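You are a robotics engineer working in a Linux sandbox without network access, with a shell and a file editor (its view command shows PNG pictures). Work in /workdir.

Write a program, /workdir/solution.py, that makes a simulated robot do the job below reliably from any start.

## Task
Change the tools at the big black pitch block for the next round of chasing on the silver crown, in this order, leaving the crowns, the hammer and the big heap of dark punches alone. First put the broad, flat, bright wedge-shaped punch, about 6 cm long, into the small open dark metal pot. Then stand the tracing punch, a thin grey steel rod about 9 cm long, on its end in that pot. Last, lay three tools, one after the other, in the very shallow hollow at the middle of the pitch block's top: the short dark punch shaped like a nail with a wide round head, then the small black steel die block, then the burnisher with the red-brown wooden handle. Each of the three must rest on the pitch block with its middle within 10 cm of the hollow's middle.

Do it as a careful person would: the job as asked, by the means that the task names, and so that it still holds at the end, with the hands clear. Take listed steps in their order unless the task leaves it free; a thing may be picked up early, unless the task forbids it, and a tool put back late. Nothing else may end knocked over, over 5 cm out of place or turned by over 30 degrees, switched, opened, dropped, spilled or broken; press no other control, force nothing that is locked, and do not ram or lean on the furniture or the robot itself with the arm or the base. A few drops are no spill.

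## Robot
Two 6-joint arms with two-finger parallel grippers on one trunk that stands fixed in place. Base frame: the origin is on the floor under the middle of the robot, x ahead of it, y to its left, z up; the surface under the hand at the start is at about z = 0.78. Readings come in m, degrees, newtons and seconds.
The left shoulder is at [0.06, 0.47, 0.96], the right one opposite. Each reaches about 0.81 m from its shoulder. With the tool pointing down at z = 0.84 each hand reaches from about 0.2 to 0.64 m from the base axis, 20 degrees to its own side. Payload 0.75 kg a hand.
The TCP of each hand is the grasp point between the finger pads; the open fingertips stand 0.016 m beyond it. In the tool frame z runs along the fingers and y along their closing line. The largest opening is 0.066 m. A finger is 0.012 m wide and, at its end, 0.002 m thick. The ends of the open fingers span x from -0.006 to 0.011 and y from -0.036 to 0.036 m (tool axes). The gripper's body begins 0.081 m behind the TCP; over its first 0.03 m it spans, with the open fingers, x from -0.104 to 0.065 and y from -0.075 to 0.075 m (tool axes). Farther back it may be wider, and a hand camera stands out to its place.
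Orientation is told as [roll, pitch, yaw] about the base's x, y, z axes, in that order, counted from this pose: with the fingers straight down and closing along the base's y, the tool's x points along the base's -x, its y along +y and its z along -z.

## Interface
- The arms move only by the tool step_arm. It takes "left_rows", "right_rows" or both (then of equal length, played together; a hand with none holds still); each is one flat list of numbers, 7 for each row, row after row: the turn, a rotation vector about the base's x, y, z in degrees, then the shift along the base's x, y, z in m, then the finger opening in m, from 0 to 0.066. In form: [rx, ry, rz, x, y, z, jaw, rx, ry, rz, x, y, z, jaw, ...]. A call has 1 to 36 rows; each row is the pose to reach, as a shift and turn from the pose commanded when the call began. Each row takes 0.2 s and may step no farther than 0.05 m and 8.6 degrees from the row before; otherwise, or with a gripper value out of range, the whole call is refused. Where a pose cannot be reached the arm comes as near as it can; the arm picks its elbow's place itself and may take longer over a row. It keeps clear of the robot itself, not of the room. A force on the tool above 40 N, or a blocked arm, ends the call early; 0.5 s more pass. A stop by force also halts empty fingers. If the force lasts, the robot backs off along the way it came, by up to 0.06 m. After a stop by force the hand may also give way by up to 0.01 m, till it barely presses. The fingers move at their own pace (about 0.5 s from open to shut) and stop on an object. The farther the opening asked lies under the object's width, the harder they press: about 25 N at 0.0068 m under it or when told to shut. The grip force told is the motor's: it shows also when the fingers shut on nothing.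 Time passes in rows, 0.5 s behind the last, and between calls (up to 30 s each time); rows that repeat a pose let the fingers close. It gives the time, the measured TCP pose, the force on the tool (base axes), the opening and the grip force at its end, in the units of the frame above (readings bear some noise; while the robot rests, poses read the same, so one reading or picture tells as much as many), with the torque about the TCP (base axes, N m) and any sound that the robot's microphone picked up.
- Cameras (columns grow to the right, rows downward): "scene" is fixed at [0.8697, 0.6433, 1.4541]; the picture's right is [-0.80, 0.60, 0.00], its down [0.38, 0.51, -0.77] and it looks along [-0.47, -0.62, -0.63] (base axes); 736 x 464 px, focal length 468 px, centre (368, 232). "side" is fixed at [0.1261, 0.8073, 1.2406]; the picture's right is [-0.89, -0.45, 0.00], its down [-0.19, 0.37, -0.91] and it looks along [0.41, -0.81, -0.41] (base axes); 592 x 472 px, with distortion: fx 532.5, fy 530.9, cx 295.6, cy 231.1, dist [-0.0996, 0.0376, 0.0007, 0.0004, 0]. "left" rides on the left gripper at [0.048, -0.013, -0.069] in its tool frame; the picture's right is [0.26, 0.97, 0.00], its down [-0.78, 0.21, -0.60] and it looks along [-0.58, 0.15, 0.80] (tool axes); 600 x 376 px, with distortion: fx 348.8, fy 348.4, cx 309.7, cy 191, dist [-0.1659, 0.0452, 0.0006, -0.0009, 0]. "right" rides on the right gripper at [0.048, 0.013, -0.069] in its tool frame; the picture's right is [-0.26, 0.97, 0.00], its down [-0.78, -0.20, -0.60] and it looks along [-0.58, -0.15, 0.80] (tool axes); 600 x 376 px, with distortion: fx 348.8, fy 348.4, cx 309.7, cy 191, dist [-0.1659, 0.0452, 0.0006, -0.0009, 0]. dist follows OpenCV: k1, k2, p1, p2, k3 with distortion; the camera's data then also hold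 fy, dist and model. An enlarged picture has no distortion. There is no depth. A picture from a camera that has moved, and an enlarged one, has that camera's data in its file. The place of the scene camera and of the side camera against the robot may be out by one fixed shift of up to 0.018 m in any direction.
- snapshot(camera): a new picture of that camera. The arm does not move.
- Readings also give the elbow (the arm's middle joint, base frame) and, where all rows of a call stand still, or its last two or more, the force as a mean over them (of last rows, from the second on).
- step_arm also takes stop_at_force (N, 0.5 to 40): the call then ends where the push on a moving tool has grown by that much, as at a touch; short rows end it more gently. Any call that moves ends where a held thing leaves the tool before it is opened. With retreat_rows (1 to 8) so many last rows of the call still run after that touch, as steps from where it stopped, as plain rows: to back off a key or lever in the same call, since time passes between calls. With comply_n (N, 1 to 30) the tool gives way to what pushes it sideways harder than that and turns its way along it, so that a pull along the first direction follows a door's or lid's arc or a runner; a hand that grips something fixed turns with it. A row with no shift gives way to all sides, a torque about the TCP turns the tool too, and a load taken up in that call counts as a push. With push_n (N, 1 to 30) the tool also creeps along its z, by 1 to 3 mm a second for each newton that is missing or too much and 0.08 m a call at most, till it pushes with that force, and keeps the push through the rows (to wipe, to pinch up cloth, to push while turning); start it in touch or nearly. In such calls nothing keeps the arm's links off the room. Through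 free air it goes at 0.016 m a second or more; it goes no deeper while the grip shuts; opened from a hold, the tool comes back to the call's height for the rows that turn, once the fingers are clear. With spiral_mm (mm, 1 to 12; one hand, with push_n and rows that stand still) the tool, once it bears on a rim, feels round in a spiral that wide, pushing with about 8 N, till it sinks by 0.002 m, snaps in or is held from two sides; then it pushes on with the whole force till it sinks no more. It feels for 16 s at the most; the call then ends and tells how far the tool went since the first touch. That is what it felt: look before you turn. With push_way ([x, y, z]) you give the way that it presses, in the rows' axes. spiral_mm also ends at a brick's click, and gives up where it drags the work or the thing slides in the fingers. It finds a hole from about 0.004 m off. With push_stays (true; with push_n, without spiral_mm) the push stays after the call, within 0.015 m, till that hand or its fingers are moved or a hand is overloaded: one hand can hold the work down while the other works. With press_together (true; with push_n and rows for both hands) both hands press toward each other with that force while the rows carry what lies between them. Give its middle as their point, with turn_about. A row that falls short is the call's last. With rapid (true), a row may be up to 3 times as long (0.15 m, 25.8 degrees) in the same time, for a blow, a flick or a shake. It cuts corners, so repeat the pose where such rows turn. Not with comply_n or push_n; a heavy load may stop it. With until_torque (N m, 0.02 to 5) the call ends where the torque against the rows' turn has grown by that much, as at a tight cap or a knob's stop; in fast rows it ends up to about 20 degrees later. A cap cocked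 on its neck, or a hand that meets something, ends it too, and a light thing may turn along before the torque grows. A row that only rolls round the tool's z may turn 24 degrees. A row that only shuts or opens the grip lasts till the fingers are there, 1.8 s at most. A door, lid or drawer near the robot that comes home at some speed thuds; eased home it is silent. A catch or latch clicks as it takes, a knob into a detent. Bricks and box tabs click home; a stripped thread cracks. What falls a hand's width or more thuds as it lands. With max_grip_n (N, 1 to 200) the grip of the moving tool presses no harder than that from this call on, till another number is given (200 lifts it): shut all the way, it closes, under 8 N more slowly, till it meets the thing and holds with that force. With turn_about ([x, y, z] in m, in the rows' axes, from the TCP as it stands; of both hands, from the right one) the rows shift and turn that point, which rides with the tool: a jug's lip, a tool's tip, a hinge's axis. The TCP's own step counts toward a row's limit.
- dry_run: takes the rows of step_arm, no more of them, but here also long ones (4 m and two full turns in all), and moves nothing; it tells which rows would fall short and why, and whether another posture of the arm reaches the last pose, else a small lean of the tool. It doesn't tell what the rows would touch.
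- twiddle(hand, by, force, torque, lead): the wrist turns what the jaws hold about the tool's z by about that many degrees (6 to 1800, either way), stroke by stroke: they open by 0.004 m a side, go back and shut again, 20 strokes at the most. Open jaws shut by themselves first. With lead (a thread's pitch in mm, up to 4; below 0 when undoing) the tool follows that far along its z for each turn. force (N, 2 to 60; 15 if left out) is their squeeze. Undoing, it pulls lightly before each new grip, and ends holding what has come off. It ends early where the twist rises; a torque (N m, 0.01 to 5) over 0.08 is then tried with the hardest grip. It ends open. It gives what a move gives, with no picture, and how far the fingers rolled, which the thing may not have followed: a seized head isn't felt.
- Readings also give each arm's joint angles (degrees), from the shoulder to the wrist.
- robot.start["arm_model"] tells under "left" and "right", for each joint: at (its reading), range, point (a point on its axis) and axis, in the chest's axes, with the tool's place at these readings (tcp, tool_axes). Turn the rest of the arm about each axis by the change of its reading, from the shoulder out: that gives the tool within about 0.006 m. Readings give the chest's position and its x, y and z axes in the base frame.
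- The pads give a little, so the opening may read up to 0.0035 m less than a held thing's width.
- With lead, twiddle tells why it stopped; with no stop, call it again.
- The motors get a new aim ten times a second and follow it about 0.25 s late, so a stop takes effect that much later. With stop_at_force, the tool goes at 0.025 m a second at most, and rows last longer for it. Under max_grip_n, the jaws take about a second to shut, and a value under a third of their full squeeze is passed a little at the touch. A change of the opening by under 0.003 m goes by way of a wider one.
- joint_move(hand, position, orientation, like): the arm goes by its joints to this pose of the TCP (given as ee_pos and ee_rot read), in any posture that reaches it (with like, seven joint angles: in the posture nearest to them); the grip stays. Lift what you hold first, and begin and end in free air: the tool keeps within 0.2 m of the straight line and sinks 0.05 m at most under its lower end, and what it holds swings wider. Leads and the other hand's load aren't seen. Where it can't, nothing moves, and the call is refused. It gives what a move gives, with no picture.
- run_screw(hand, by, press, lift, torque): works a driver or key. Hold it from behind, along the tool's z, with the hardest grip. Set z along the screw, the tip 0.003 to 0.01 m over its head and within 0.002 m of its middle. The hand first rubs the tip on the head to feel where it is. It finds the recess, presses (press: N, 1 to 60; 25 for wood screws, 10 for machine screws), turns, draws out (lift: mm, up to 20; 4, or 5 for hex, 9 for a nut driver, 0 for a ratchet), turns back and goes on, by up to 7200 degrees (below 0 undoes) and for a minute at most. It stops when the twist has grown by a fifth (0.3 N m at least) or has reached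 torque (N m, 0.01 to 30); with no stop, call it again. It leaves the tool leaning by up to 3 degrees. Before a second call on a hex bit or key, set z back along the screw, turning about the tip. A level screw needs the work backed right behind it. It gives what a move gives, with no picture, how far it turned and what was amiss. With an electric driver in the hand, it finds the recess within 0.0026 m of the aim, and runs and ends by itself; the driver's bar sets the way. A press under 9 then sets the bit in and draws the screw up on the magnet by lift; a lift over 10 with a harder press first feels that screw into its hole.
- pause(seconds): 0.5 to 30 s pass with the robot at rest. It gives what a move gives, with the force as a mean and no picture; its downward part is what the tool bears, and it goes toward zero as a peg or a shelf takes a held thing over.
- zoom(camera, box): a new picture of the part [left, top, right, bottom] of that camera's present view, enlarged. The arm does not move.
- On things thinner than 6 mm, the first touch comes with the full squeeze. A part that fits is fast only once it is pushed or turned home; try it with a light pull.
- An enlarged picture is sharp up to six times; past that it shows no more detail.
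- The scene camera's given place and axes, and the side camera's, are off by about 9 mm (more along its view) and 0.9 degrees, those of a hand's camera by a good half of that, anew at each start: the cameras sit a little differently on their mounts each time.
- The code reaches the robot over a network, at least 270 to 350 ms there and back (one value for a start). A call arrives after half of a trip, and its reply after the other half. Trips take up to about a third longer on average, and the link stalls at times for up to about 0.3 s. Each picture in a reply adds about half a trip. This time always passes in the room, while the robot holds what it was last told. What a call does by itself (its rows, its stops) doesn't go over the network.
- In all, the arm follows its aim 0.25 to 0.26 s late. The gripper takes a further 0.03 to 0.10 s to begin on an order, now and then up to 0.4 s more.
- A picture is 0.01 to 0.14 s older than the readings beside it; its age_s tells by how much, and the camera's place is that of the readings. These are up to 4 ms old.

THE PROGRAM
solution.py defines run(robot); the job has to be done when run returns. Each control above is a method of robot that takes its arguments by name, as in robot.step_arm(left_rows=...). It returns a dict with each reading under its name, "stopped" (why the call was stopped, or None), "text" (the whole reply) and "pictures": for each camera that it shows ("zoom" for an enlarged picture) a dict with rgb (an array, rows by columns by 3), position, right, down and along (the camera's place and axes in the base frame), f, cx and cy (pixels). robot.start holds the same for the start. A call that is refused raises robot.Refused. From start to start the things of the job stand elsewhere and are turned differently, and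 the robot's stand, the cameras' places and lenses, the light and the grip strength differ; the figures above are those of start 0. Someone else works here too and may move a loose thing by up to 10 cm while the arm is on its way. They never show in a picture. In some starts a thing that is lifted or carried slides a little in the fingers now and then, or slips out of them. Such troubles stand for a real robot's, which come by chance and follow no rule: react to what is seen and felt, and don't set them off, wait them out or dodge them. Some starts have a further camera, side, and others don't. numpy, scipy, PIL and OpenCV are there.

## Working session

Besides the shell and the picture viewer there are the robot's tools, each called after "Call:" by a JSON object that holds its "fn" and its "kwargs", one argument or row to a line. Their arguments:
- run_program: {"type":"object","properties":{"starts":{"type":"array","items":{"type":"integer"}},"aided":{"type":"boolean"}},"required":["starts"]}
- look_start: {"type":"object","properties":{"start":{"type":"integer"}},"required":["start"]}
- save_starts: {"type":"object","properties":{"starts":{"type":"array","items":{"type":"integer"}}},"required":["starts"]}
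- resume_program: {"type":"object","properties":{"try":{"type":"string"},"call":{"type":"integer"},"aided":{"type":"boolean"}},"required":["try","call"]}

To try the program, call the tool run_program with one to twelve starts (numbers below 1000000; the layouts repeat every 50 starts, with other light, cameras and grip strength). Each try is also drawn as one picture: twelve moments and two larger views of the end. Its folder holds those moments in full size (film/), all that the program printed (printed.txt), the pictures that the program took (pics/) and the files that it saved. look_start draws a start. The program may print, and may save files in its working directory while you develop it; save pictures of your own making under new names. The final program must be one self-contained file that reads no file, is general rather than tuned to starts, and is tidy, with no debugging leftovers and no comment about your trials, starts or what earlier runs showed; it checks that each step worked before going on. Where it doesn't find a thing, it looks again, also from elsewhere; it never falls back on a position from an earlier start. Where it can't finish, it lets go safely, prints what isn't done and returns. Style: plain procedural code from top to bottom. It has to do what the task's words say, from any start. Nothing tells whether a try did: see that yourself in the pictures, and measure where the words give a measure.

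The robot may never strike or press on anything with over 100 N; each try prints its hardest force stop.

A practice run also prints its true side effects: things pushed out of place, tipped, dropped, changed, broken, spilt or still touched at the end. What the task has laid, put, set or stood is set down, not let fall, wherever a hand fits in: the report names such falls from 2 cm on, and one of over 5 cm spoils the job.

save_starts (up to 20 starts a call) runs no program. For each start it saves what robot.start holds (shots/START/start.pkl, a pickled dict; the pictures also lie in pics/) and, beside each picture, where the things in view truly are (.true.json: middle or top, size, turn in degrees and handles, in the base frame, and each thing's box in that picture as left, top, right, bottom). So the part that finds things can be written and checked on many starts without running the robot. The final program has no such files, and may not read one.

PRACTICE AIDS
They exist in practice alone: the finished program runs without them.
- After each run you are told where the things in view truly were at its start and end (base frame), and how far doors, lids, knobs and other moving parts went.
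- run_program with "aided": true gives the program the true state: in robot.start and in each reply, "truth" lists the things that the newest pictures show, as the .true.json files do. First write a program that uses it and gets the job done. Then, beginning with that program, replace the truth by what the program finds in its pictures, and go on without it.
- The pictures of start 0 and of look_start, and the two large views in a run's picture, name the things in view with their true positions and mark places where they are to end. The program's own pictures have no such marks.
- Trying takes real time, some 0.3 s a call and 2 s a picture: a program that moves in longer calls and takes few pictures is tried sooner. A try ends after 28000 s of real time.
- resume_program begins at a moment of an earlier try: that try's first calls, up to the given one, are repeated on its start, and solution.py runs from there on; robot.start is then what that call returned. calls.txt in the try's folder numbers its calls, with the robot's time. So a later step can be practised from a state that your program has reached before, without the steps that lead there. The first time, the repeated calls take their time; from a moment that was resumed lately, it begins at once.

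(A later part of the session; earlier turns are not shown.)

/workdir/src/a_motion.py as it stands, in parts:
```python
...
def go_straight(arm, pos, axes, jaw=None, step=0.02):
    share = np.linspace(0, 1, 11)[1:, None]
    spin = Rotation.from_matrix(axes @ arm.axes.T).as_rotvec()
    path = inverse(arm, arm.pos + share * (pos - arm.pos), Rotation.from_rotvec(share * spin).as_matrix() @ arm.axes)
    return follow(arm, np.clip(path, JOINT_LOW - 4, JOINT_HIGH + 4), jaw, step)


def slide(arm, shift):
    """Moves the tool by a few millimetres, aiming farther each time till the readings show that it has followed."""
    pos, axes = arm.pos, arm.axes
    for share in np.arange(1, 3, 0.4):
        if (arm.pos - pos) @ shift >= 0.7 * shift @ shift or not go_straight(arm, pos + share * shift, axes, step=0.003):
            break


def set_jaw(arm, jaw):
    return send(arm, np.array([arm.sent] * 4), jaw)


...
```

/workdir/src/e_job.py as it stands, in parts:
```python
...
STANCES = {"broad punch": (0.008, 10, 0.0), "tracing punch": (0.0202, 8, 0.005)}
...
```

```bash
cd /workdir && cat src/a_motion.py
```

```text
"""Changes the chasing tools at the pitch block: two punches into the pot, three tools into the hollow."""
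from types import SimpleNamespace

import cv2
import numpy as np
from scipy import ndimage
from scipy.optimize import least_squares, minimize
from scipy.spatial import cKDTree
from scipy.spatial.transform import Rotation

UP = np.array([0.0, 0.0, 1.0])
TOOL_DOWN = np.diag([-1.0, 1.0, -1.0])
TOOL_AHEAD = np.array([[0.0, 0.0, 1.0], [0.0, 1.0, 0.0], [-1.0, 0.0, 0.0]])
JOINT_LOW = np.array([-120.0, 12.0, 16.0, -125.0, 14.0, -168.0])
JOINT_HIGH = np.array([120.0, 150.0, 150.0, 125.0, 119.0, 168.0])
JAW_OPEN = 0.066
FINGERTIP = np.array([0.0025, 0.0, 0.016])
FEEL_STEP = 0.0025


# ---------------------------------------------------------------- arms

def turn(names, *degrees):
    """Rotation matrices for turns about the named axes, each about the axis as turned so far."""
    result = np.eye(3)
    for name, angle in zip(names, degrees):
        i = "xyz".index(name)
        j, k = (i + 1) % 3, (i + 2) % 3
        cos, sin = np.cos(np.radians(angle)), np.sin(np.radians(angle))
        step = np.zeros(np.shape(angle) + (3, 3))
        step[..., i, i], step[..., j, j], step[..., k, k], step[..., k, j], step[..., j, k] = 1, cos, cos, sin, -sin
        result = result @ step
    return result


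def turned(axes, vectors):
    return (axes @ np.asarray(vectors)[..., None])[..., 0]


def back(axes):
    return np.swapaxes(axes, -1, -2)


def length(vectors):
    return np.linalg.norm(vectors, axis=-1)


def combinations(*choices):
    return [grid.ravel() for grid in np.meshgrid(*choices, indexing="ij")]


def tool_axes(heading, tilt, roll=0.0):
    """Fingers tilted from straight down toward a heading, then rolled about themselves."""
    return turn("zyz", heading, -np.asarray(tilt), roll) @ TOOL_DOWN


def forward(arm, q):
    """TCP and tool axes for the angles q = (heading, upper arm's rise, elbow's bend, forearm roll, wrist pitch, roll)."""
    upper = turn("zy", q[..., 0], -q[..., 1])
    fore = upper @ turn("y", q[..., 2])
    axes = fore @ turn("xyx", q[..., 3], q[..., 4], q[..., 5]) @ TOOL_AHEAD
    return arm.shoulder + arm.links[0] * upper[..., 0] + arm.links[1] * fore[..., 0] + arm.links[2] * axes[..., 2], axes


def inverse(arm, pos, axes):
    """The angles that reach these poses with the elbow up and the wrist bent down."""
    upper, fore, hand = arm.links
    wrist = pos - hand * axes[..., 2] - arm.shoulder
    span = length(wrist)
    heading = np.degrees(np.arctan2(wrist[..., 1], wrist[..., 0]))
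    bend = np.arccos(np.clip((span ** 2 - upper ** 2 - fore ** 2) / (2 * upper * fore), -1, 1))
    rise = np.degrees(np.arcsin(wrist[..., 2] / span) + np.arctan2(fore * np.sin(bend), upper + fore * np.cos(bend)))
    bend = np.degrees(bend)
    m = back(turn("zy", heading, bend - rise)) @ axes @ TOOL_AHEAD.T
    wrist_angles = np.degrees([np.arctan2(m[..., 1, 0], -m[..., 2, 0]), np.arccos(np.clip(m[..., 0, 0], -1, 1)),
                               np.arctan2(m[..., 0, 1], m[..., 0, 2])])
    return np.stack([heading, rise, bend, *wrist_angles], -1)


def joint_margin(q):
    return np.minimum(q - JOINT_LOW, JOINT_HIGH - q).min(-1)


def make_arm(robot, name):
    """An arm's state. Its errors are six joint offsets, then the turn and the shift of its camera; calibrate finds them."""
    model, pic = robot.start["arm_model"][name], robot.start["pictures"][name]
    shoulder, elbow, wrist = (np.array(model["point"][i]) for i in (1, 3, 5))
    arm = SimpleNamespace(robot=robot, name=name, side=1 if name == "left" else -1, shoulder=shoulder + robot.start["chest position"],
                          links=length([elbow - shoulder, wrist - elbow, model["tcp"] - wrist]), errors=np.zeros(12),
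                          jaw=JAW_OPEN, held=None)
    read_arm(arm, robot.start)
    arm.camera_axes = arm.axes.T @ np.array([pic["right"], pic["down"], pic["along"]]).T
    arm.camera_told = arm.axes.T @ (pic["position"] - arm.pos)
    arm.camera_pos = arm.camera_told
    command_present_pose(arm)
    return arm


def read_arm(arm, reply):
    axes = turn("zyx", *reply[arm.name + "_ee_rot"][::-1]) @ TOOL_DOWN
    arm.told = inverse(arm, np.array(reply[arm.name + "_ee_pos"]), axes)
    arm.width = reply[arm.name + "_grip_width"]
    arm.push = reply[arm.name + "_ft_force"][2]
    correct_arm(arm)


def correct_arm(arm):
    arm.q = arm.told + arm.errors[:6]
    arm.pos, arm.axes = forward(arm, arm.q)


def command(arm, control, **arguments):
    """Makes a call that moves an arm, and takes its readings. Returns what cut it short, or None."""
    try:
        reply = control(**arguments)
    except arm.robot.Refused as refusal:
        return str(refusal) or "refused"
    read_arm(arm, reply)
    return reply["stopped"] or next((key for key in reply if "out of reach" in key), None)


def command_present_pose(arm):
    """Rows count from the pose last commanded, so that pose has to be a known one."""
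    arm.sent = arm.told.copy()
    pos, axes = forward(arm, arm.sent)
    angles = Rotation.from_matrix(axes @ TOOL_DOWN).as_euler("xyz", degrees=True)
    command(arm, arm.robot.joint_move, hand=arm.name, position=pos.tolist(), orientation=angles.tolist())


def send(arm, aims, jaw):
    """Plays joint aims as rows. Returns whether all of them ran."""
    for first in range(0, len(aims), 36):
        part = aims[first:first + 36]
        (pos, axes), (from_pos, from_axes) = forward(arm, part), forward(arm, arm.sent)
        spin = Rotation.from_matrix(axes @ from_axes.T).as_rotvec(degrees=True)
        rows = np.c_[spin, pos - from_pos, np.full(len(pos), jaw)]
        trouble = command(arm, arm.robot.step_arm, **{arm.name + "_rows": rows.ravel().tolist()})
        arm.jaw, arm.sent = jaw, part[-1]
        if trouble:
            print("The %s arm stopped: %s" % (arm.name, trouble))
            command_present_pose(arm)
            return False
    return True


def friction_lead(arm, q, way):
    """How far each joint's aim must lie ahead of it for it to move the given way, in degrees."""
    reach = length((forward(arm, q)[0] - arm.shoulder)[:2])
    return np.where(way > 0, [0.14, 0.05 + 4.3 * reach, 0.0, 0.15, 0.3, 0.15], [-0.14, reach - 0.4, -0.75, -0.25, -0.45, -0.15])


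def follow(arm, path, jaw=None, step=0.035):
    """Runs through joint angles in rows of at most one step, making up for the joints' friction."""
    aims, at = [arm.sent], arm.q
    for q in path:
        moving = np.abs(q - at) > 0.1
        aims.append(np.where(moving, q - arm.errors[:6] + friction_lead(arm, q, q - at), aims[-1]))
        at = np.where(moving, q, at)
    aims = np.array(aims)
    pos, axes = forward(arm, aims)
    spin = np.degrees(Rotation.from_matrix(axes[1:] @ back(axes[:-1])).magnitude())
    cost = np.max([length(np.diff(pos, axis=0)) / step, spin / 7.0, np.abs(np.diff(aims, axis=0)).max(1) / 9.0], 0)
    time = np.r_[0, np.cumsum(cost + 1e-6)]
    ticks = np.linspace(0, time[-1], int(time[-1]) + 2)[1:]
    rows = np.array([np.interp(ticks, time, aims[:, j]) for j in range(6)]).T
    return send(arm, np.r_[rows, rows[-1:]], arm.jaw if jaw is None else jaw)


def go_straight(arm, pos, axes, jaw=None, step=0.02):
    share = np.linspace(0, 1, 11)[1:, None]
    spin = Rotation.from_matrix(axes @ arm.axes.T).as_rotvec()
    path = inverse(arm, arm.pos + share * (pos - arm.pos), Rotation.from_rotvec(share * spin).as_matrix() @ arm.axes)
    return follow(arm, np.clip(path, JOINT_LOW - 4, JOINT_HIGH + 4), jaw, step)


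def slide(arm, shift):
    """Moves the tool by a few millimetres, aiming farther each time till the readings show that it has followed."""
    pos, axes = arm.pos, arm.axes
    for share in np.arange(1, 3, 0.4):
        if (arm.pos - pos) @ shift >= 0.7 * shift @ shift or not go_straight(arm, pos + share * shift, axes, step=0.003):
            break


def set_jaw(arm, jaw):
    return send(arm, np.array([arm.sent] * 4), jaw)


def feel_down(arm, pos, axes, above, beyond):
    """Lowers the tool in small steps till it bears on something near a pose, and eases off. Returns whether it does.

    The shoulder does the lowering and no joint turns back, so friction stays the same and a halt means a touch.
    """
    goal, wrist = inverse(arm, pos, axes), pos - arm.links[2] * axes[:, 2] - arm.shoulder
    swing = wrist * wrist[2] - UP * (wrist @ wrist)
    step = inverse(arm, pos - FEEL_STEP * swing / swing[2], axes) - goal
    run_up = goal - np.outer(above / FEEL_STEP + np.arange(3, -1, -1), step)
    if not (go_straight(arm, *forward(arm, run_up[0]), step=0.012) and follow(arm, run_up[1:], step=0.012)):
        return False
    heights, pushes = [arm.pos[2] - pos[2]], [arm.push]
    while heights[-1] > -beyond:
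        if not send(arm, (arm.sent + step)[None], arm.jaw):
            return abs(arm.pos[2] - pos[2]) < 2 * FEEL_STEP
        heights.append(arm.pos[2] - pos[2])
        pushes.append(arm.push)
        halted = len(heights) > 3 and heights[-4] - heights[-1] < 0.0015
        if halted or (pushes[-1] - np.median(pushes[:-1]) > 6 and heights[-2] - heights[-1] < 0.001):
            lost = np.sum(1 + np.diff(heights[-4:]) / FEEL_STEP)
            send(arm, (arm.sent - (lost + 1) * step)[None], arm.jaw)
            return heights[-1] < above + 2 * FEEL_STEP
    return False
```

```bash
cd /workdir && cat src/e_job.py
```

```text
# ---------------------------------------------------------------- choosing grips and places

# Where along a tool it is gripped, how wide the jaws come for it, and how wide they part to let it go.
GRIPS = {"broad punch": (-0.020, 0.034, 0.026), "tracing punch": (-0.022, 0.026, 0.024), "nail punch": (0.001, 0.028, 0.023),
         "die block": (0.0, 0.04, 0.032), "burnisher": (-0.02, 0.036, 0.027)}
# How far from the pot's middle a punch's foot is set, by how many degrees it leans toward the wall, and how far it is then
# slid that way. A rod that falls the last bit onto the rim skids on its tip, so it has to rest there before it is let go.
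STANCES = {"broad punch": (0.008, 10, 0.0), "tracing punch": (0.0202, 8, 0.005)}
# How far from the hollow's middle, toward the arm that brings it, a tool is best laid; the one that rolls gets the middle.
BERTHS = {"nail punch": 0.0, "die block": 0.05, "burnisher": 0.04}


def grip_pose(thing, axes, jaw):
    """The TCP that has the fingertips on the ground on both sides of a lying thing's grip."""
    grip = placed(np.array([GRIPS[thing.name][0], 0, 0]), thing.pose)
    lowest_corner = carried(np.zeros(3), axes, fingertip_corners(jaw) - FINGERTIP)[..., 2].min(-1)
    tip_z = thing.pose[2] + SHAPES[thing.name][..., 2].min() - lowest_corner
    depth = ((tip_z - grip[2]) / axes[..., 2, 2])[..., None]
    return grip + axes[..., 2] * depth - axes @ FINGERTIP


def hover_pose(pos, axes):
    return pos + 0.016 * UP - 0.075 * axes[..., 2] + 0.02 * axes[..., 0], axes


def hold_of(thing, pos, axes):
    """A thing's pose in the tool frame, once the closing fingers have centred and squared it."""
    lying = axes.T @ turn("z", thing.pose[3])
    side = np.abs(lying[1, :2]).argmax()
    squared = Rotation.align_vectors([[0, np.sign(lying[1, side]), 0]], [lying[:, side]])[0].as_matrix() @ lying
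    grip = np.array([GRIPS[thing.name][0], 0, 0])
    return SimpleNamespace(name=thing.name, axes=squared, pos=(placed(grip, thing.pose) - pos) @ axes * (1, 0, 1) - squared @ grip)


def plan_pick(job, name, plan_put):
    """The arm and the tool axes for picking a thing up so that it can be put down well, or None."""
    thing, jaw = job.things[name], GRIPS[name][1]
    quarters, skews = range(0, 360, 90 if name == "die block" else 180), [-20, 0, 20] if name == "nail punch" else [0]
    quarter, skew, side, tilt, roll = combinations(quarters, skews, [-20, -10, 0, 10, 20], range(0, 52, 6), [0, 180])
    axes = turn("zxyz", thing.pose[3] + quarter + skew, side, -tilt, roll) @ TOOL_DOWN
    pos = grip_pose(thing, axes, jaw)
    points = obstacles(job, thing.pose[:3], name)
    plans = []
    for arm in job.arms:
        costs = ((skew / 15) ** 2 + (side / 8) ** 2 + (tilt / 60) ** 2 + 0.2 * (quarter % 180 > 0)
                 + reach_cost(arm, (pos, axes), hover_pose(pos, axes)))
        some = cheapest(costs, 250)
        costs = costs[some] + hand_cost(job, pos[some], axes[some], jaw, points)
        for i in cheapest(costs, 60):
            if plans and costs[i] > min(plan.cost for plan in plans):
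                break
            put = plan_put(job, arm, hold_of(thing, pos[some[i]], axes[some[i]]))
            if put:
                plans.append(SimpleNamespace(cost=costs[i] + put.cost, arm=arm, axes=axes[some[i]]))
    return min(plans, key=lambda plan: plan.cost, default=None)


def pot_view_pose(job, arm, axes):
    return facing(arm, job.things["pot"].pose[:3], 0.23, axes, True), axes


def plan_standing(job, arm, held):
    """The pose that stands a held punch on its tip in the pot, leaning toward a free part of the wall, or None."""
    pot, (foot, lean, _) = job.things["pot"].pose[:3], STANCES[held.name]
    way, spin = combinations(range(0, 360, 10), [-20, 0, 20, 160, 180, 200])
    standing = turn("zyx", way, 90 + lean, spin)
    tip = SHAPES[held.name][-1].mean(0)
    axes = standing @ (held.axes @ turn("y", np.degrees(np.arctan2(-tip[2], tip[0])))).T
    feet = pot - POT_DEPTH * UP + foot * turn("z", way)[:, :, 0]
    pos = feet - axes @ (held.pos + held.axes @ tip)
    costs = (reach_cost(arm, (pos, axes), (pos + 0.065 * UP, axes), pot_view_pose(job, arm, axes))
             + 2 * np.sin(np.radians(spin)) ** 2 + np.where((axes[:, 2, 0] > 0) & (axes[:, 2, 2] < -0.4), 0, 3))
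    for other in job.potted.values():
        costs += 8 * shortfall(np.abs((way - other.way + 180) % 360 - 180), 180, 80)
    some = cheapest(costs, 60)
    costs = costs[some] + hand_cost(job, pos[some], axes[some], GRIPS[held.name][2], obstacles(job, pot, held.name))
    return next((SimpleNamespace(cost=costs[i], pos=pos[some[i]], axes=axes[some[i]], way=way[some[i]]) for i in cheapest(costs, 1)), None)


def plan_laying(job, arm, held):
    """The pose that lays a held tool on a free spot of the hollow, a punch for the pot with its head toward the arm, or None."""
    across, along, yaw, pitch = combinations(np.arange(-0.03, 0.031, 0.01), np.arange(-0.06, 0.071, 0.01), range(0, 360, 15),
                                             [-14, 0, 14] if held.name in ("nail punch", "die block") else [0])
    axes = turn("z", yaw) @ held.axes.T @ turn("y", pitch)
    spots = placed(np.c_[across, along, np.full(len(yaw), HOLLOW)], job.block)
    own, jaw = held_points(held), GRIPS[held.name][2]
    pos = spots - axes @ held.pos
    pos[:, 2] = HOLLOW - (axes[:, 2] @ np.r_[own, fingertip_corners(0.015)].T).min(1)
    wanted = job.block[:2] + (0, arm.side * BERTHS.get(held.name, 0))
    costs = ((length(spots[:, :2] - wanted) / 0.05) ** 2 + (across / 0.05) ** 2 + (pitch / 16) ** 2
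             + reach_cost(arm, (pos, axes), (pos + 0.04 * UP, axes)))
    if held.name in STANCES:
        outward = job.block[:3] - arm_for(job, job.things["pot"].pose).shoulder * (1, 1, 0)
        costs += 20 * (1 - turn("z", yaw)[:, :, 0] @ outward / length(outward))
    points = obstacles(job, spots[0], held.name)
    points = points[inside_block(job.block, points) > 0.03]
    some = cheapest(costs, 500)
    gaps = cKDTree(np.r_[points[:, :2], [[9, 9]]]).query(carried(pos[some], axes[some], own[::3])[..., :2])[0].min(1)
    costs = costs[some] + 4 * shortfall(gaps, 0.028, 0.005)
    some, costs = some[cheapest(costs, 60)], costs[cheapest(costs, 60)]
    costs = costs + hand_cost(job, pos[some], axes[some], jaw, points)
    return next((SimpleNamespace(cost=costs[i], pos=pos[some[i]], axes=axes[some[i]]) for i in cheapest(costs, 1)), None)


# ---------------------------------------------------------------- picking up and putting down

def forget(job, name, place):
    """Marks a thing's place as unknown; a search for it begins where it last was."""
    job.things.pop(name, None)
    job.lost_at[name] = np.array(place)


def still_holds(job, arm):
    """Whether the load is still between the fingers; notes where it was lost if it is not."""
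    if arm.held and arm.width < 0.0015:
        print("The %s slipped out of the fingers." % arm.held.name)
        forget(job, arm.held.name, arm.pos + arm.axes @ arm.held.pos)
        arm.held = None
    return arm.held is not None


def is_found(job, name):
    """Whether a thing's place is known, after a search if need be."""
    return name in job.things or search(job, name, job.lost_at.get(name, job.block), True)


def pick_up(job, name, plan_put):
    """Finds a tool and lifts it. Returns the arm that holds it, or None."""
    for attempt in range(8):
        if not is_found(job, name):
            return None
        plan, place = plan_pick(job, name, plan_put), job.things[name].pose[:3]
        arm = plan.arm if plan else arm_for(job, place)
        if not see(job, look_at(job, arm, place, CLOSE_LOOK[name]), name):
            forget(job, name, place)
            continue
        plan = plan_pick(job, name, plan_put)
        if plan is None:
            return None
        if plan.arm is arm and grasp(job, arm, name, plan.axes, attempt % 2 == 0):
            return arm
    return None


def lies_still(job, view, name):
    """Whether a thing shows where it was; only a steep view is fit to refine its pose."""
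    place = job.things[name].pose[:3]
    for match in seek(job, view, name, place, 0.025):
        steep = view.pos[2] - place[2] > 0.7 * length(view.pos - place)
        if off_sight(view, match.pose, place) < (0.007 if steep else 0.012):
            if steep:
                note(job, name, match, np.inf)
                calibrate(job)
            return True
    return False


def grasp(job, arm, name, axes, wary):
    """Hovers, makes sure if wary that the thing still lies there, and grips it with the fingertips on the ground."""
    jaw = GRIPS[name][1]
    if not travel(job, arm, *hover_pose(grip_pose(job.things[name], axes, jaw), axes), JAW_OPEN):
        return False
    if not lies_still(job, take_view(arm), name) and wary:
        return False
    thing = job.things[name]
    pos = grip_pose(thing, axes, jaw)
    if go_straight(arm, pos + 0.032 * UP, axes, jaw) and feel_down(arm, pos, axes, 0.012, 0.018):
        # The touch tells the hand's height against the thing better than the readings do.
        held = hold_of(thing, np.r_[arm.pos[:2], pos[2] + 0.7 * FEEL_STEP], arm.axes)
        set_jaw(arm, 0.0)
        if arm.width > 0.0025:
            arm.held, job.taken_from = held, (pos, axes)
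            forget(job, name, thing.pose)
            go_straight(arm, arm.pos + 0.04 * UP, axes, step=0.012)
            if still_holds(job, arm):
                return True
    set_jaw(arm, jaw)
    go_straight(arm, *hover_pose(pos, axes))
    return False


def carry(job, arm, pos, axes, straight=False):
    """Moves a held thing to a pose. Returns whether it got there."""
    for _ in range(3):
        arrived = go_straight(arm, pos, axes, step=0.015) if straight else travel(job, arm, pos, axes)
        if not arrived:
            set_jaw(arm, 0.0)
        if not still_holds(job, arm) or arrived:
            return arm.held is not None
    return False


def let_go(arm, name):
    """Parts the fingers a little and draws them back along themselves."""
    set_jaw(arm, max(GRIPS[name][2], arm.width + 0.008))
    arm.held = None
    go_straight(arm, arm.pos + 0.012 * UP - 0.05 * arm.axes[:, 2], arm.axes, step=0.012)


def set_down(job, arm, pos, axes, anyway=False):
    """Lays the held tool down at a pose by touch, or if need be anyway. Returns whether it was let go there."""
    held = arm.held
    touched = carry(job, arm, pos + 0.05 * UP, axes) and feel_down(arm, pos, axes, 0.024, 0.02)
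    if not (still_holds(job, arm) and (touched or anyway)):
        return False
    way = arm.axes @ held.axes[:, 0]
    job.things[held.name] = SimpleNamespace(name=held.name, sightings=[],
                                            pose=np.r_[arm.pos + arm.axes @ held.pos, np.degrees(np.arctan2(way[1], way[0]))])
    let_go(arm, held.name)
    return True


# ---------------------------------------------------------------- the job

def bring_to_pot(job, arm):
    """Carries the held punch near the pot and sights the pot from there. Returns the plan for standing it, or None."""
    for _ in range(5):
        planned, plan = job.things["pot"].pose[:3], plan_standing(job, arm, arm.held)
        if plan is None or not carry(job, arm, *pot_view_pose(job, arm, plan.axes)):
            return None
        if see(job, take_view(arm), "pot"):
            shift = job.things["pot"].pose[:3] - planned
            if length(shift) < 0.012:
                plan.pos = plan.pos + shift
                return plan
        elif not (search(job, "pot", planned, True) and still_holds(job, arm)):
            return None
    return None


def put_in_pot(job, arm):
    """Stands the held punch in the pot. Returns whether it is there afterwards."""
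    held = arm.held
    for wary in (True, False):
        plan = bring_to_pot(job, arm)
        if plan is None:
            return False
        to_wall = turn("z", plan.way)[:, 0]
        entry = plan.pos + 0.068 * UP - 0.01 * to_wall
        touched = carry(job, arm, entry, plan.axes, True) and feel_down(arm, plan.pos, plan.axes, 0.015, 0.018)
        if not still_holds(job, arm) or (touched and not (wary and misses_pot(job, take_view(arm)))):
            slide(arm, STANCES[held.name][2] * to_wall)
            points = carried(arm.pos, arm.axes, held_points(held))
            job.potted[held.name] = SimpleNamespace(way=plan.way, points=points - job.things["pot"].pose[:3])
            let_go(arm, held.name)
            go_straight(arm, *pot_view_pose(job, arm, plan.axes), JAW_OPEN)
            return stands_in_pot(job, arm, held.name, points[:4].mean(0))
        go_straight(arm, plan.pos + 0.068 * UP, plan.axes)
    return False


def stands_in_pot(job, arm, name, head):
    """Looks for the head of a punch that was let go in the pot. Returns False if the punch is found to lie outside it."""
    pot = job.things["pot"].pose[:3]
    if head_shows(job, take_view(arm), head) or head_shows(job, look_at(job, arm, pot, CLOSE_LOOK["pot"]), head):
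        return True
    if search(job, name, pot, False):
        del job.potted[name]
        return False
    print("The %s was let go in the pot, but cannot be made out there." % name)
    return True


def rests_in_hollow(job, name):
    """Looks for a tool that was set down in the hollow. Returns False if it is found to lie outside it."""
    place = job.things[name].pose[:3]
    if not (see(job, look_at(job, arm_for(job, place), place, CLOSE_LOOK[name]), name) or search(job, name, place, False)):
        print("The %s was set down in the hollow, but cannot be made out there." % name)
    return length(job.things[name].pose[:2] - job.block[:2]) < 0.093


def lay_in_hollow(job, arm):
    """Lays the held tool in the hollow. Returns whether it rests there afterwards."""
    name = arm.held.name
    for _ in range(2):
        plan = arm.held and plan_laying(job, arm, arm.held)
        if plan and set_down(job, arm, plan.pos, plan.axes):
            return rests_in_hollow(job, name)
    return False


STEPS = {"broad punch": (plan_standing, put_in_pot), "tracing punch": (plan_standing, put_in_pot),
         "nail punch": (plan_laying, lay_in_hollow), "die block": (plan_laying, lay_in_hollow), "burnisher": (plan_laying, lay_in_hollow)}


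def do_step(job, name):
    """Brings one tool to its place, anew where that went wrong. Returns whether it is there; the hands end empty."""
    plan_put, put = STEPS[name]
    for _ in range(5):
        if name in STANCES and not is_found(job, "pot"):
            return False
        arm = pick_up(job, name, plan_put)
        if arm and put(job, arm):
            return True
        if not arm and name in STANCES and name in job.things:
            # A punch that lies so that no grip can stand it up is first laid where there is room.
            arm = pick_up(job, name, plan_laying)
            if arm:
                lay_in_hollow(job, arm)
        if not arm:
            return False
        if arm.held:
            set_down(job, arm, *job.taken_from, anyway=True)
    return False


def run(robot):
    """Surveys the bench, does the steps in their order, makes sure the laid tools stayed, and clears the hands."""
    job = SimpleNamespace(arms=[make_arm(robot, "left"), make_arm(robot, "right")], block=None, things={}, records=[], potted={},
                          lost_at={}, taken_from=None, specks=np.zeros((0, 3)))
    survey(job)
    to_do = list(STEPS)
    while to_do and do_step(job, to_do[0]):
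        to_do.pop(0)
    to_do = to_do or [name for name in list(BERTHS)[:-1] if not (rests_in_hollow(job, name) or do_step(job, name))]
    for arm in job.arms:
        park(job, arm)
    print("Not done: " + ", ".join(to_do) if to_do else "All tools are changed.")
```

```bash
cd /workdir && cat tools/rel.py; python tools/rel.py runs/047_start* 2>&1 | tail -60; cat exp/rel.py
```

```text
import re,sys,numpy as np
A=[];V=[]
for r in sys.argv[1:]:
    L=open(r+'/trace.txt').read()
    T=re.findall(r'TRIAL (\d+) (\w) lifted (\S+) before lean (\S+) foot (\S+) z (\S+) \| hand out (\S+) dz (\S+) \| after lean (\S+) foot (\S+) slip (\S+) tilt (\d+)',L)
    rows=[[float(x) for x in t[2:]] for t in T];A+=rows;V+=[t[1] for t in T]
    print(r[5:],len(T),'gap:after', ' '.join('%s%.0f:%.0f'%(t[1],26-x[2]-51*np.tan(np.radians(x[1])),x[6]) for x,t in zip(rows,T)),re.findall('LOST|NO TOUCH|Error.*',L))
    for t in T:
        if float(t[10])<-4: print('     ',t)
A=np.array(A);gap=26-A[:,2]-51*np.tan(np.radians(A[:,1]))
V=np.array(V)
for v in sorted(set(V)):
    m=(V==v)&(A[:,3]<800);p=lambda x:np.percentile(x[m],[0,10,50,90,100]).round(1)
    print(v,m.sum(),'gap',p(gap),'slip',p(A[:,8]),'lifted',p(A[:,0]),'foot z',p(A[:,3]),'hand dz',p(A[:,5]),'after',p(A[:,6]))
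047_start28 10 gap:after A-1:8 P-0:8 P0:11 P0:10 P-1:10 P-0:9 P0:9 P-1:8 P-0:9 P-0:9 []
047_start70 10 gap:after A1:9 P1:11 P0:8 P1:8 P0:10 P1:9 P2:9 P1:12 P1:8 P2:8 []
047_start74 8 gap:after A-0:13 P0:8 P-0:11 P0:8 P-0:9 P-1:9 P-0:11 P-0:34 []
      ('7', 'P', '0.6', '10', '17.4', '784.6', '1.0', '-0.0', '34', '-9.0', '-26.4', '44')
047_start79 7 gap:after A-0:11 P0:8 P0:9 P-0:9 P0:8 P-0:9 P-1:-42 ['LOST']
A 4 gap [-0.7 -0.6 -0.3  0.4  0.6] slip [-2.8 -2.3 -0.6  0.3  0.4] lifted [0. 0. 0. 0. 0.] foot z [783.6 783.6 784.  784.5 784.5] hand dz [-0.3 -0.2  0.   0.2  0.2] after [ 8.   8.3 10.  12.4 13. ]
P 31 gap [-1.2 -0.6  0.   1.1  2.1] slip [-26.4  -0.8   0.    0.7  10. ] lifted [-0.4 -0.1  0.2  0.6  0.9] foot z [783.7 784.4 784.5 784.6 784.7] hand dz [-0.6 -0.4  0.2  0.5  0.8] after [-42.   8.   9.  11.  34.]


# ======== dev wrapper
import pickle,time,functools,traceback
_run=run
_out=open('trace.txt','w');_print=print
def print(*a,**k): _print(*a,**k,file=_out,flush=True)
_N={'pot':'punch pot','broad punch':'broad punch','tracing punch':'tracing punch','nail punch':'doming punch','die block':'steel die block','burnisher':'burnisher'}
_log=[];_S=SimpleNamespace(n=0,clock=0,truth={},depth=0,job=None)
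def _f(v): return np.array2string(np.asarray(v,float),precision=1,suppress_small=True,max_line_width=300)
def _mm(p): return _f(np.r_[np.array(p[:3])*1000,p[3:]])
def _trace(name,show=lambda r,*a,**k:''):
    fn=globals()[name]
    @functools.wraps(fn)
    def w(*a,**k):
        t=time.process_time();_S.depth+=1
        try: r=fn(*a,**k)
        finally: _S.depth-=1
        try: s=show(r,*a,**k)
        except Exception as e: s='ERR %r'%e
        print('#%3d t%5.0f %s%s -> %s %s (cpu %.1f)'%(_S.n,_S.clock,' '*_S.depth,name,r if isinstance(r,(bool,np.bool_,str)) or r is None else 'obj',s,time.process_time()-t));return r
    globals()[name]=w
def _thing(job,name):
    if name not in job.things: return name+' unknown'
    th=job.things[name];s='%s %s sc %s'%(name,_mm(th.pose),' '.join('%.2f'%x.score for x in th.sightings[-3:]))
    t=_S.truth.get(_N[name])
    return s+_true(name)
def _true(name):
    t=_S.truth.get(_N[name])
    return ' | true %s y%.0f t%.0f #%d'%(_mm(t['centre']),t['yaw'],t.get('tilt',0),t['n']) if t else ''
def _held(arm):
    if not arm.held: return ''
    h=arm.held;w=arm.axes@h.axes[:,0]
    return ' held %s y%.0f t%.0f'%(_mm(arm.pos+arm.axes@h.pos),np.degrees(np.arctan2(w[1],w[0])),-np.degrees(np.arcsin(w[2])))+_true(h.name)
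def _inhand(r):
    for a in _S.job.arms:
        t=a.held and _S.truth.get(_N[a.held.name])
        if t and t['n']==_S.n:
            p,ax=forward(a,inverse(a,np.array(r[a.name+'_ee_pos']),turn('zyx',*r[a.name+'_ee_rot'][::-1])@TOOL_DOWN)+a.errors[:6])
            c=(t['centre']-p)@ax*1000;o=getattr(a.held,'mon',None)
            if o is None or length(c-o)>3.5: print('   INHAND',a.held.name,'#%d'%_S.n,_f(c),'believed',_f(a.held.pos*1000),'w %.1f'%(r[a.name+'_grip_width']*1000),'' if o is None else 'SLID');a.held.mon=c
def _ax(axes):
    z=axes[:,2];return 'tilt %.0f head %.0f y.z %.2f x.z %.2f'%(np.degrees(np.arccos(-z[2])),np.degrees(np.arctan2(z[1],z[0])),axes[2,1],axes[2,0])
def run(robot):
    class W:
        start=robot.start;Refused=robot.Refused
        def __getattr__(s,k):
            fn=getattr(robot,k)
            def call(**kw):
                r=fn(**kw);_S.n+=1;_S.clock=r.get('clock',_S.clock)
                for t in r.get('truth') or []:
                    if 'centre' in t:
                        o=_S.truth.get(t['name']);busy=[_N[a.held.name] for a in (_S.job.arms if _S.job else []) if a.held]
                        if o and t['name'] in _N.values() and t['name'] not in busy and length(np.subtract(t['centre'],o['centre']))>0.009: print('   MOVED',t['name'],'#%d-%d'%(o['n'],_S.n),_mm(o['centre']),_mm(t['centre']),'yaw',o['yaw'],t['yaw'],'tilt',o.get('tilt'),t.get('tilt'))
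                        _S.truth[t['name']]=dict(t,n=_S.n)
                if k=='step_arm' and _S.job: _inhand(r)
                if k in('snapshot','zoom'):
                    _log.append(dict(kind='snap',h=kw['camera'],pic=r['pictures'][kw['camera'] if k=='snapshot' else 'zoom'],tag=str(_S.n),truth=r.get('truth'),zoom=k=='zoom',
                        arms={a.name:dict(errors=a.errors.copy(),width=a.width,camera_pos=a.camera_pos,held=a.held) for a in (_S.job.arms if _S.job else [])}))
                else:
                    _log.append(dict(kind=k,n=_S.n,r={a:b for a,b in r.items() if a not in('pictures',)}))
                    if r.get('stopped'): print('   STOP',_S.n,r['stopped'])
                    if 'sound' in r['text'] or 'hear' in r['text']: print('   SOUND',_S.n,[l for l in r['text'].split('\n') if 'sound' in l or 'hear' in l])
                return r
            return call
    def sv(r,job):
        return '\n'+'\n'.join('      '+_thing(job,n) for n in job.things)+'\n      block %s specks %d errors %s %s'%(_mm(job.block),len(job.specks),_f(job.arms[0].errors),_f(job.arms[1].errors))
    _sv=survey
    def sv2(job): _S.job=job;return _sv(job)
    globals()['survey']=sv2
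    _trace('survey',sv)
    _trace('see',lambda r,job,view,name,*a:_thing(job,name))
    _trace('lies_still',lambda r,job,view,name,*a:_thing(job,name))
    _trace('search',lambda r,job,name,*a:_thing(job,name))
    _trace('plan_pick',lambda r,job,name,*a:'%s %s cost %.1f %s'%(name,r.arm.name,r.cost,_ax(r.axes)))
    _trace('feel_down',lambda r,arm,pos,axes,*a:'aim %s miss %s %s'%(_mm(pos),_mm(arm.pos-pos),_ax(axes))+_held(arm))
    _trace('grasp',lambda r,job,arm,name,*a:'%s w %.1f'%(name,arm.width*1000)+_held(arm))
    _trace('carry',lambda r,job,arm,pos,*a:'aim %s miss %s w %.1f'%(_mm(pos),_mm(arm.pos-pos),arm.width*1000)+_held(arm))
    for n in TRACE:
        if n in globals(): _trace(n)
    if 'STEPS' in globals():
        for i,st in STEPS.items(): STEPS[i]=tuple(globals().get(x.__name__,x) for x in st)
    try: _run(W())
    except Exception: _print('CRASH',traceback.format_exc().split(chr(10))[-2]);print(traceback.format_exc())
    finally:
        pickle.dump(dict(log=_log,start={k:v for k,v in robot.start.items() if k!='text'}),open('log.pkl','wb'))
        print('FINAL',' ; '.join(n[:5]+_true(n) for n in _N))
        print('END clock',_S.clock,'calls',_S.n,'cpu %.0f'%time.process_time())
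TRACE=['put_in_pot','lay_in_hollow','let_go','head_shows']

STEPS={k:v for k,v in list(STEPS.items())[:2]};BERTHS={}
VARIANTS='A'+'P'*9
_lg=let_go;_fd0=feel_down.__wrapped__ if hasattr(feel_down,'__wrapped__') else feel_down
def _rod():
    t=_S.truth['tracing punch'];le=np.radians(abs(t['tilt']-90));y=np.radians(t['yaw'])
    return np.array(t['centre']),np.array([np.cos(y)*np.sin(le),np.sin(y)*np.sin(le),-np.cos(le)]),np.array(_S.truth['punch pot']['centre'])
def _st(u):
    c,d,p=_rod();f=c+0.04*d-p
    return np.degrees(np.arcsin(-d@u)),f@u*1000,(f[2]+p[2])*1000
def let_go(arm,name):
    if name!='tracing punch': return _lg(arm,name)
    rng=np.random.default_rng(int(arm.pos[0]*1e6));u=turn('z',_S.job.potted[name].way)[:,0];axes0=arm.axes.copy()
    c,d,p=_rod();g0=(c-0.022*d-arm.pos)@arm.axes;side=np.cross(UP,u)
    for i,v in enumerate(VARIANTS):
        goal,wrist=arm.q,arm.pos-arm.links[2]*arm.axes[:,2]-arm.shoulder
        swing=wrist*wrist[2]-UP*(wrist@wrist);step=inverse(arm,arm.pos-FEEL_STEP*swing/swing[2],arm.axes)-inverse(arm,arm.pos,arm.axes)
        p0=arm.pos.copy()
        if v=='B': send(arm,(arm.sent-3*step)[None],arm.jaw)
        if v=='D':
            for k in range(16):
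                send(arm,(arm.sent-step)[None],arm.jaw)
                if arm.pos[2]-p0[2]>0.0006: break
            print('   k',k)
        if v=='P': n0=_S.n;slide(arm,0.005*u);print('SLIDE calls %d moved %.1f'%(_S.n-n0,(arm.pos-p0)@u*1000))
        if v=='Q': go_straight(arm,arm.pos+0.004*u+0.001*UP,arm.axes,step=0.003)
        if v=='C': set_jaw(arm,0.005)
        a=_st(u);p1=arm.pos.copy()
        set_jaw(arm,0.024);b=_st(u);m=(arm.pos-p1)*1000
        print('TRIAL',i,v,'lifted %.1f'%((p1-p0)[2]*1000),'before lean %.0f foot %.1f z %.1f'%a,'| hand out %.1f dz %.1f'%(m@u,m[2]),'| after lean %.0f foot %.1f'%b[:2],'slip %.1f'%(b[1]-a[1]),'tilt %.0f'%np.degrees(np.arccos(-arm.axes[2,2])))
        if b[0]>27: break
        c,d,p=_rod();tgt=c-0.022*d-axes0@g0
        tgt[2]=max(tgt[2],p0[2]-0.002) if b[0]>20 else tgt[2]
        go_straight(arm,tgt+0.012*UP,axes0,step=0.012);go_straight(arm,tgt,axes0,step=0.012);set_jaw(arm,0.0)
        if arm.width<0.004: print('LOST');break
        go_straight(arm,arm.pos+0.025*UP-0.006*u,arm.axes,step=0.012)
        c,d,p=_rod();lean=np.degrees(np.arcsin(-d@u))
        R=Rotation.from_rotvec(side*np.radians(8-lean)).as_matrix()
        foot=np.r_[p[:2],0.784]+(rng.uniform(0.019,0.025)-(0.003 if VARIANTS[(i+1)%len(VARIANTS)]!='D' else 0))*u
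        axes=R@arm.axes;pos=foot-R@(c+0.04*d-arm.pos)
        go_straight(arm,pos+0.045*UP-0.006*u,axes,step=0.012)
        if not _fd0(arm,pos,axes,0.015,0.018): print('NO TOUCH')
    return _lg(arm,name)
```

```bash
cd /workdir && cp -r src src_ctx7_closed && python - <<'E'
import re
p='src/a_motion.py';s=open(p).read()
i=s.index('def slide(');j=s.index('def set_jaw(')
s=s[:i]+s[j:];open(p,'w').write(s)
p='src/e_job.py';s=open(p).read()
s=s.replace("slide(arm, STANCES[held.name][2] * to_wall)","go_straight(arm, arm.pos + STANCES[held.name][2] * to_wall, arm.axes, step=0.003)")
open(p,'w').write(s)
E
tools/build.sh; diff final_v1.py solution.py; awk 'length>140{print FILENAME": "FNR": "length}' solution.py; python -m pyflakes solution.py 2>&1 | head
```

```text
1201 solution.py
889,890c889,891
< # How far from the pot's middle a punch's foot is set, and by how many degrees it then leans toward the wall.
< STANCES = {"broad punch": (0.008, 10), "tracing punch": (0.0202, 8)}
---
> # How far from the pot's middle a punch's foot is set, by how many degrees it leans toward the wall, and how far it is then
> # slid that way. A rod that falls the last bit onto the rim skids on its tip, so it has to rest there before it is let go.
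> STANCES = {"broad punch": (0.008, 10, 0.0), "tracing punch": (0.0202, 8, 0.005)}
946c947
<     pot, (foot, lean) = job.things["pot"].pose[:3], STANCES[held.name]
---
>     pot, (foot, lean, _) = job.things["pot"].pose[:3], STANCES[held.name]
1050c1051,1052
<         held = hold_of(thing, arm.pos, arm.axes)
---
>         # The touch tells the hand's height against the thing better than the readings do.
>         held = hold_of(thing, np.r_[arm.pos[:2], pos[2] + 0.7 * FEEL_STEP], arm.axes)
1119c1121,1122
<         entry = plan.pos + 0.068 * UP - 0.01 * turn("z", plan.way)[:, 0]
---
>         to_wall = turn("z", plan.way)[:, 0]
>         entry = plan.pos + 0.068 * UP - 0.01 * to_wall
1121a1125
>             go_straight(arm, arm.pos + STANCES[held.name][2] * to_wall, arm.axes, step=0.003)
python3.13: No module named pyflakes
```

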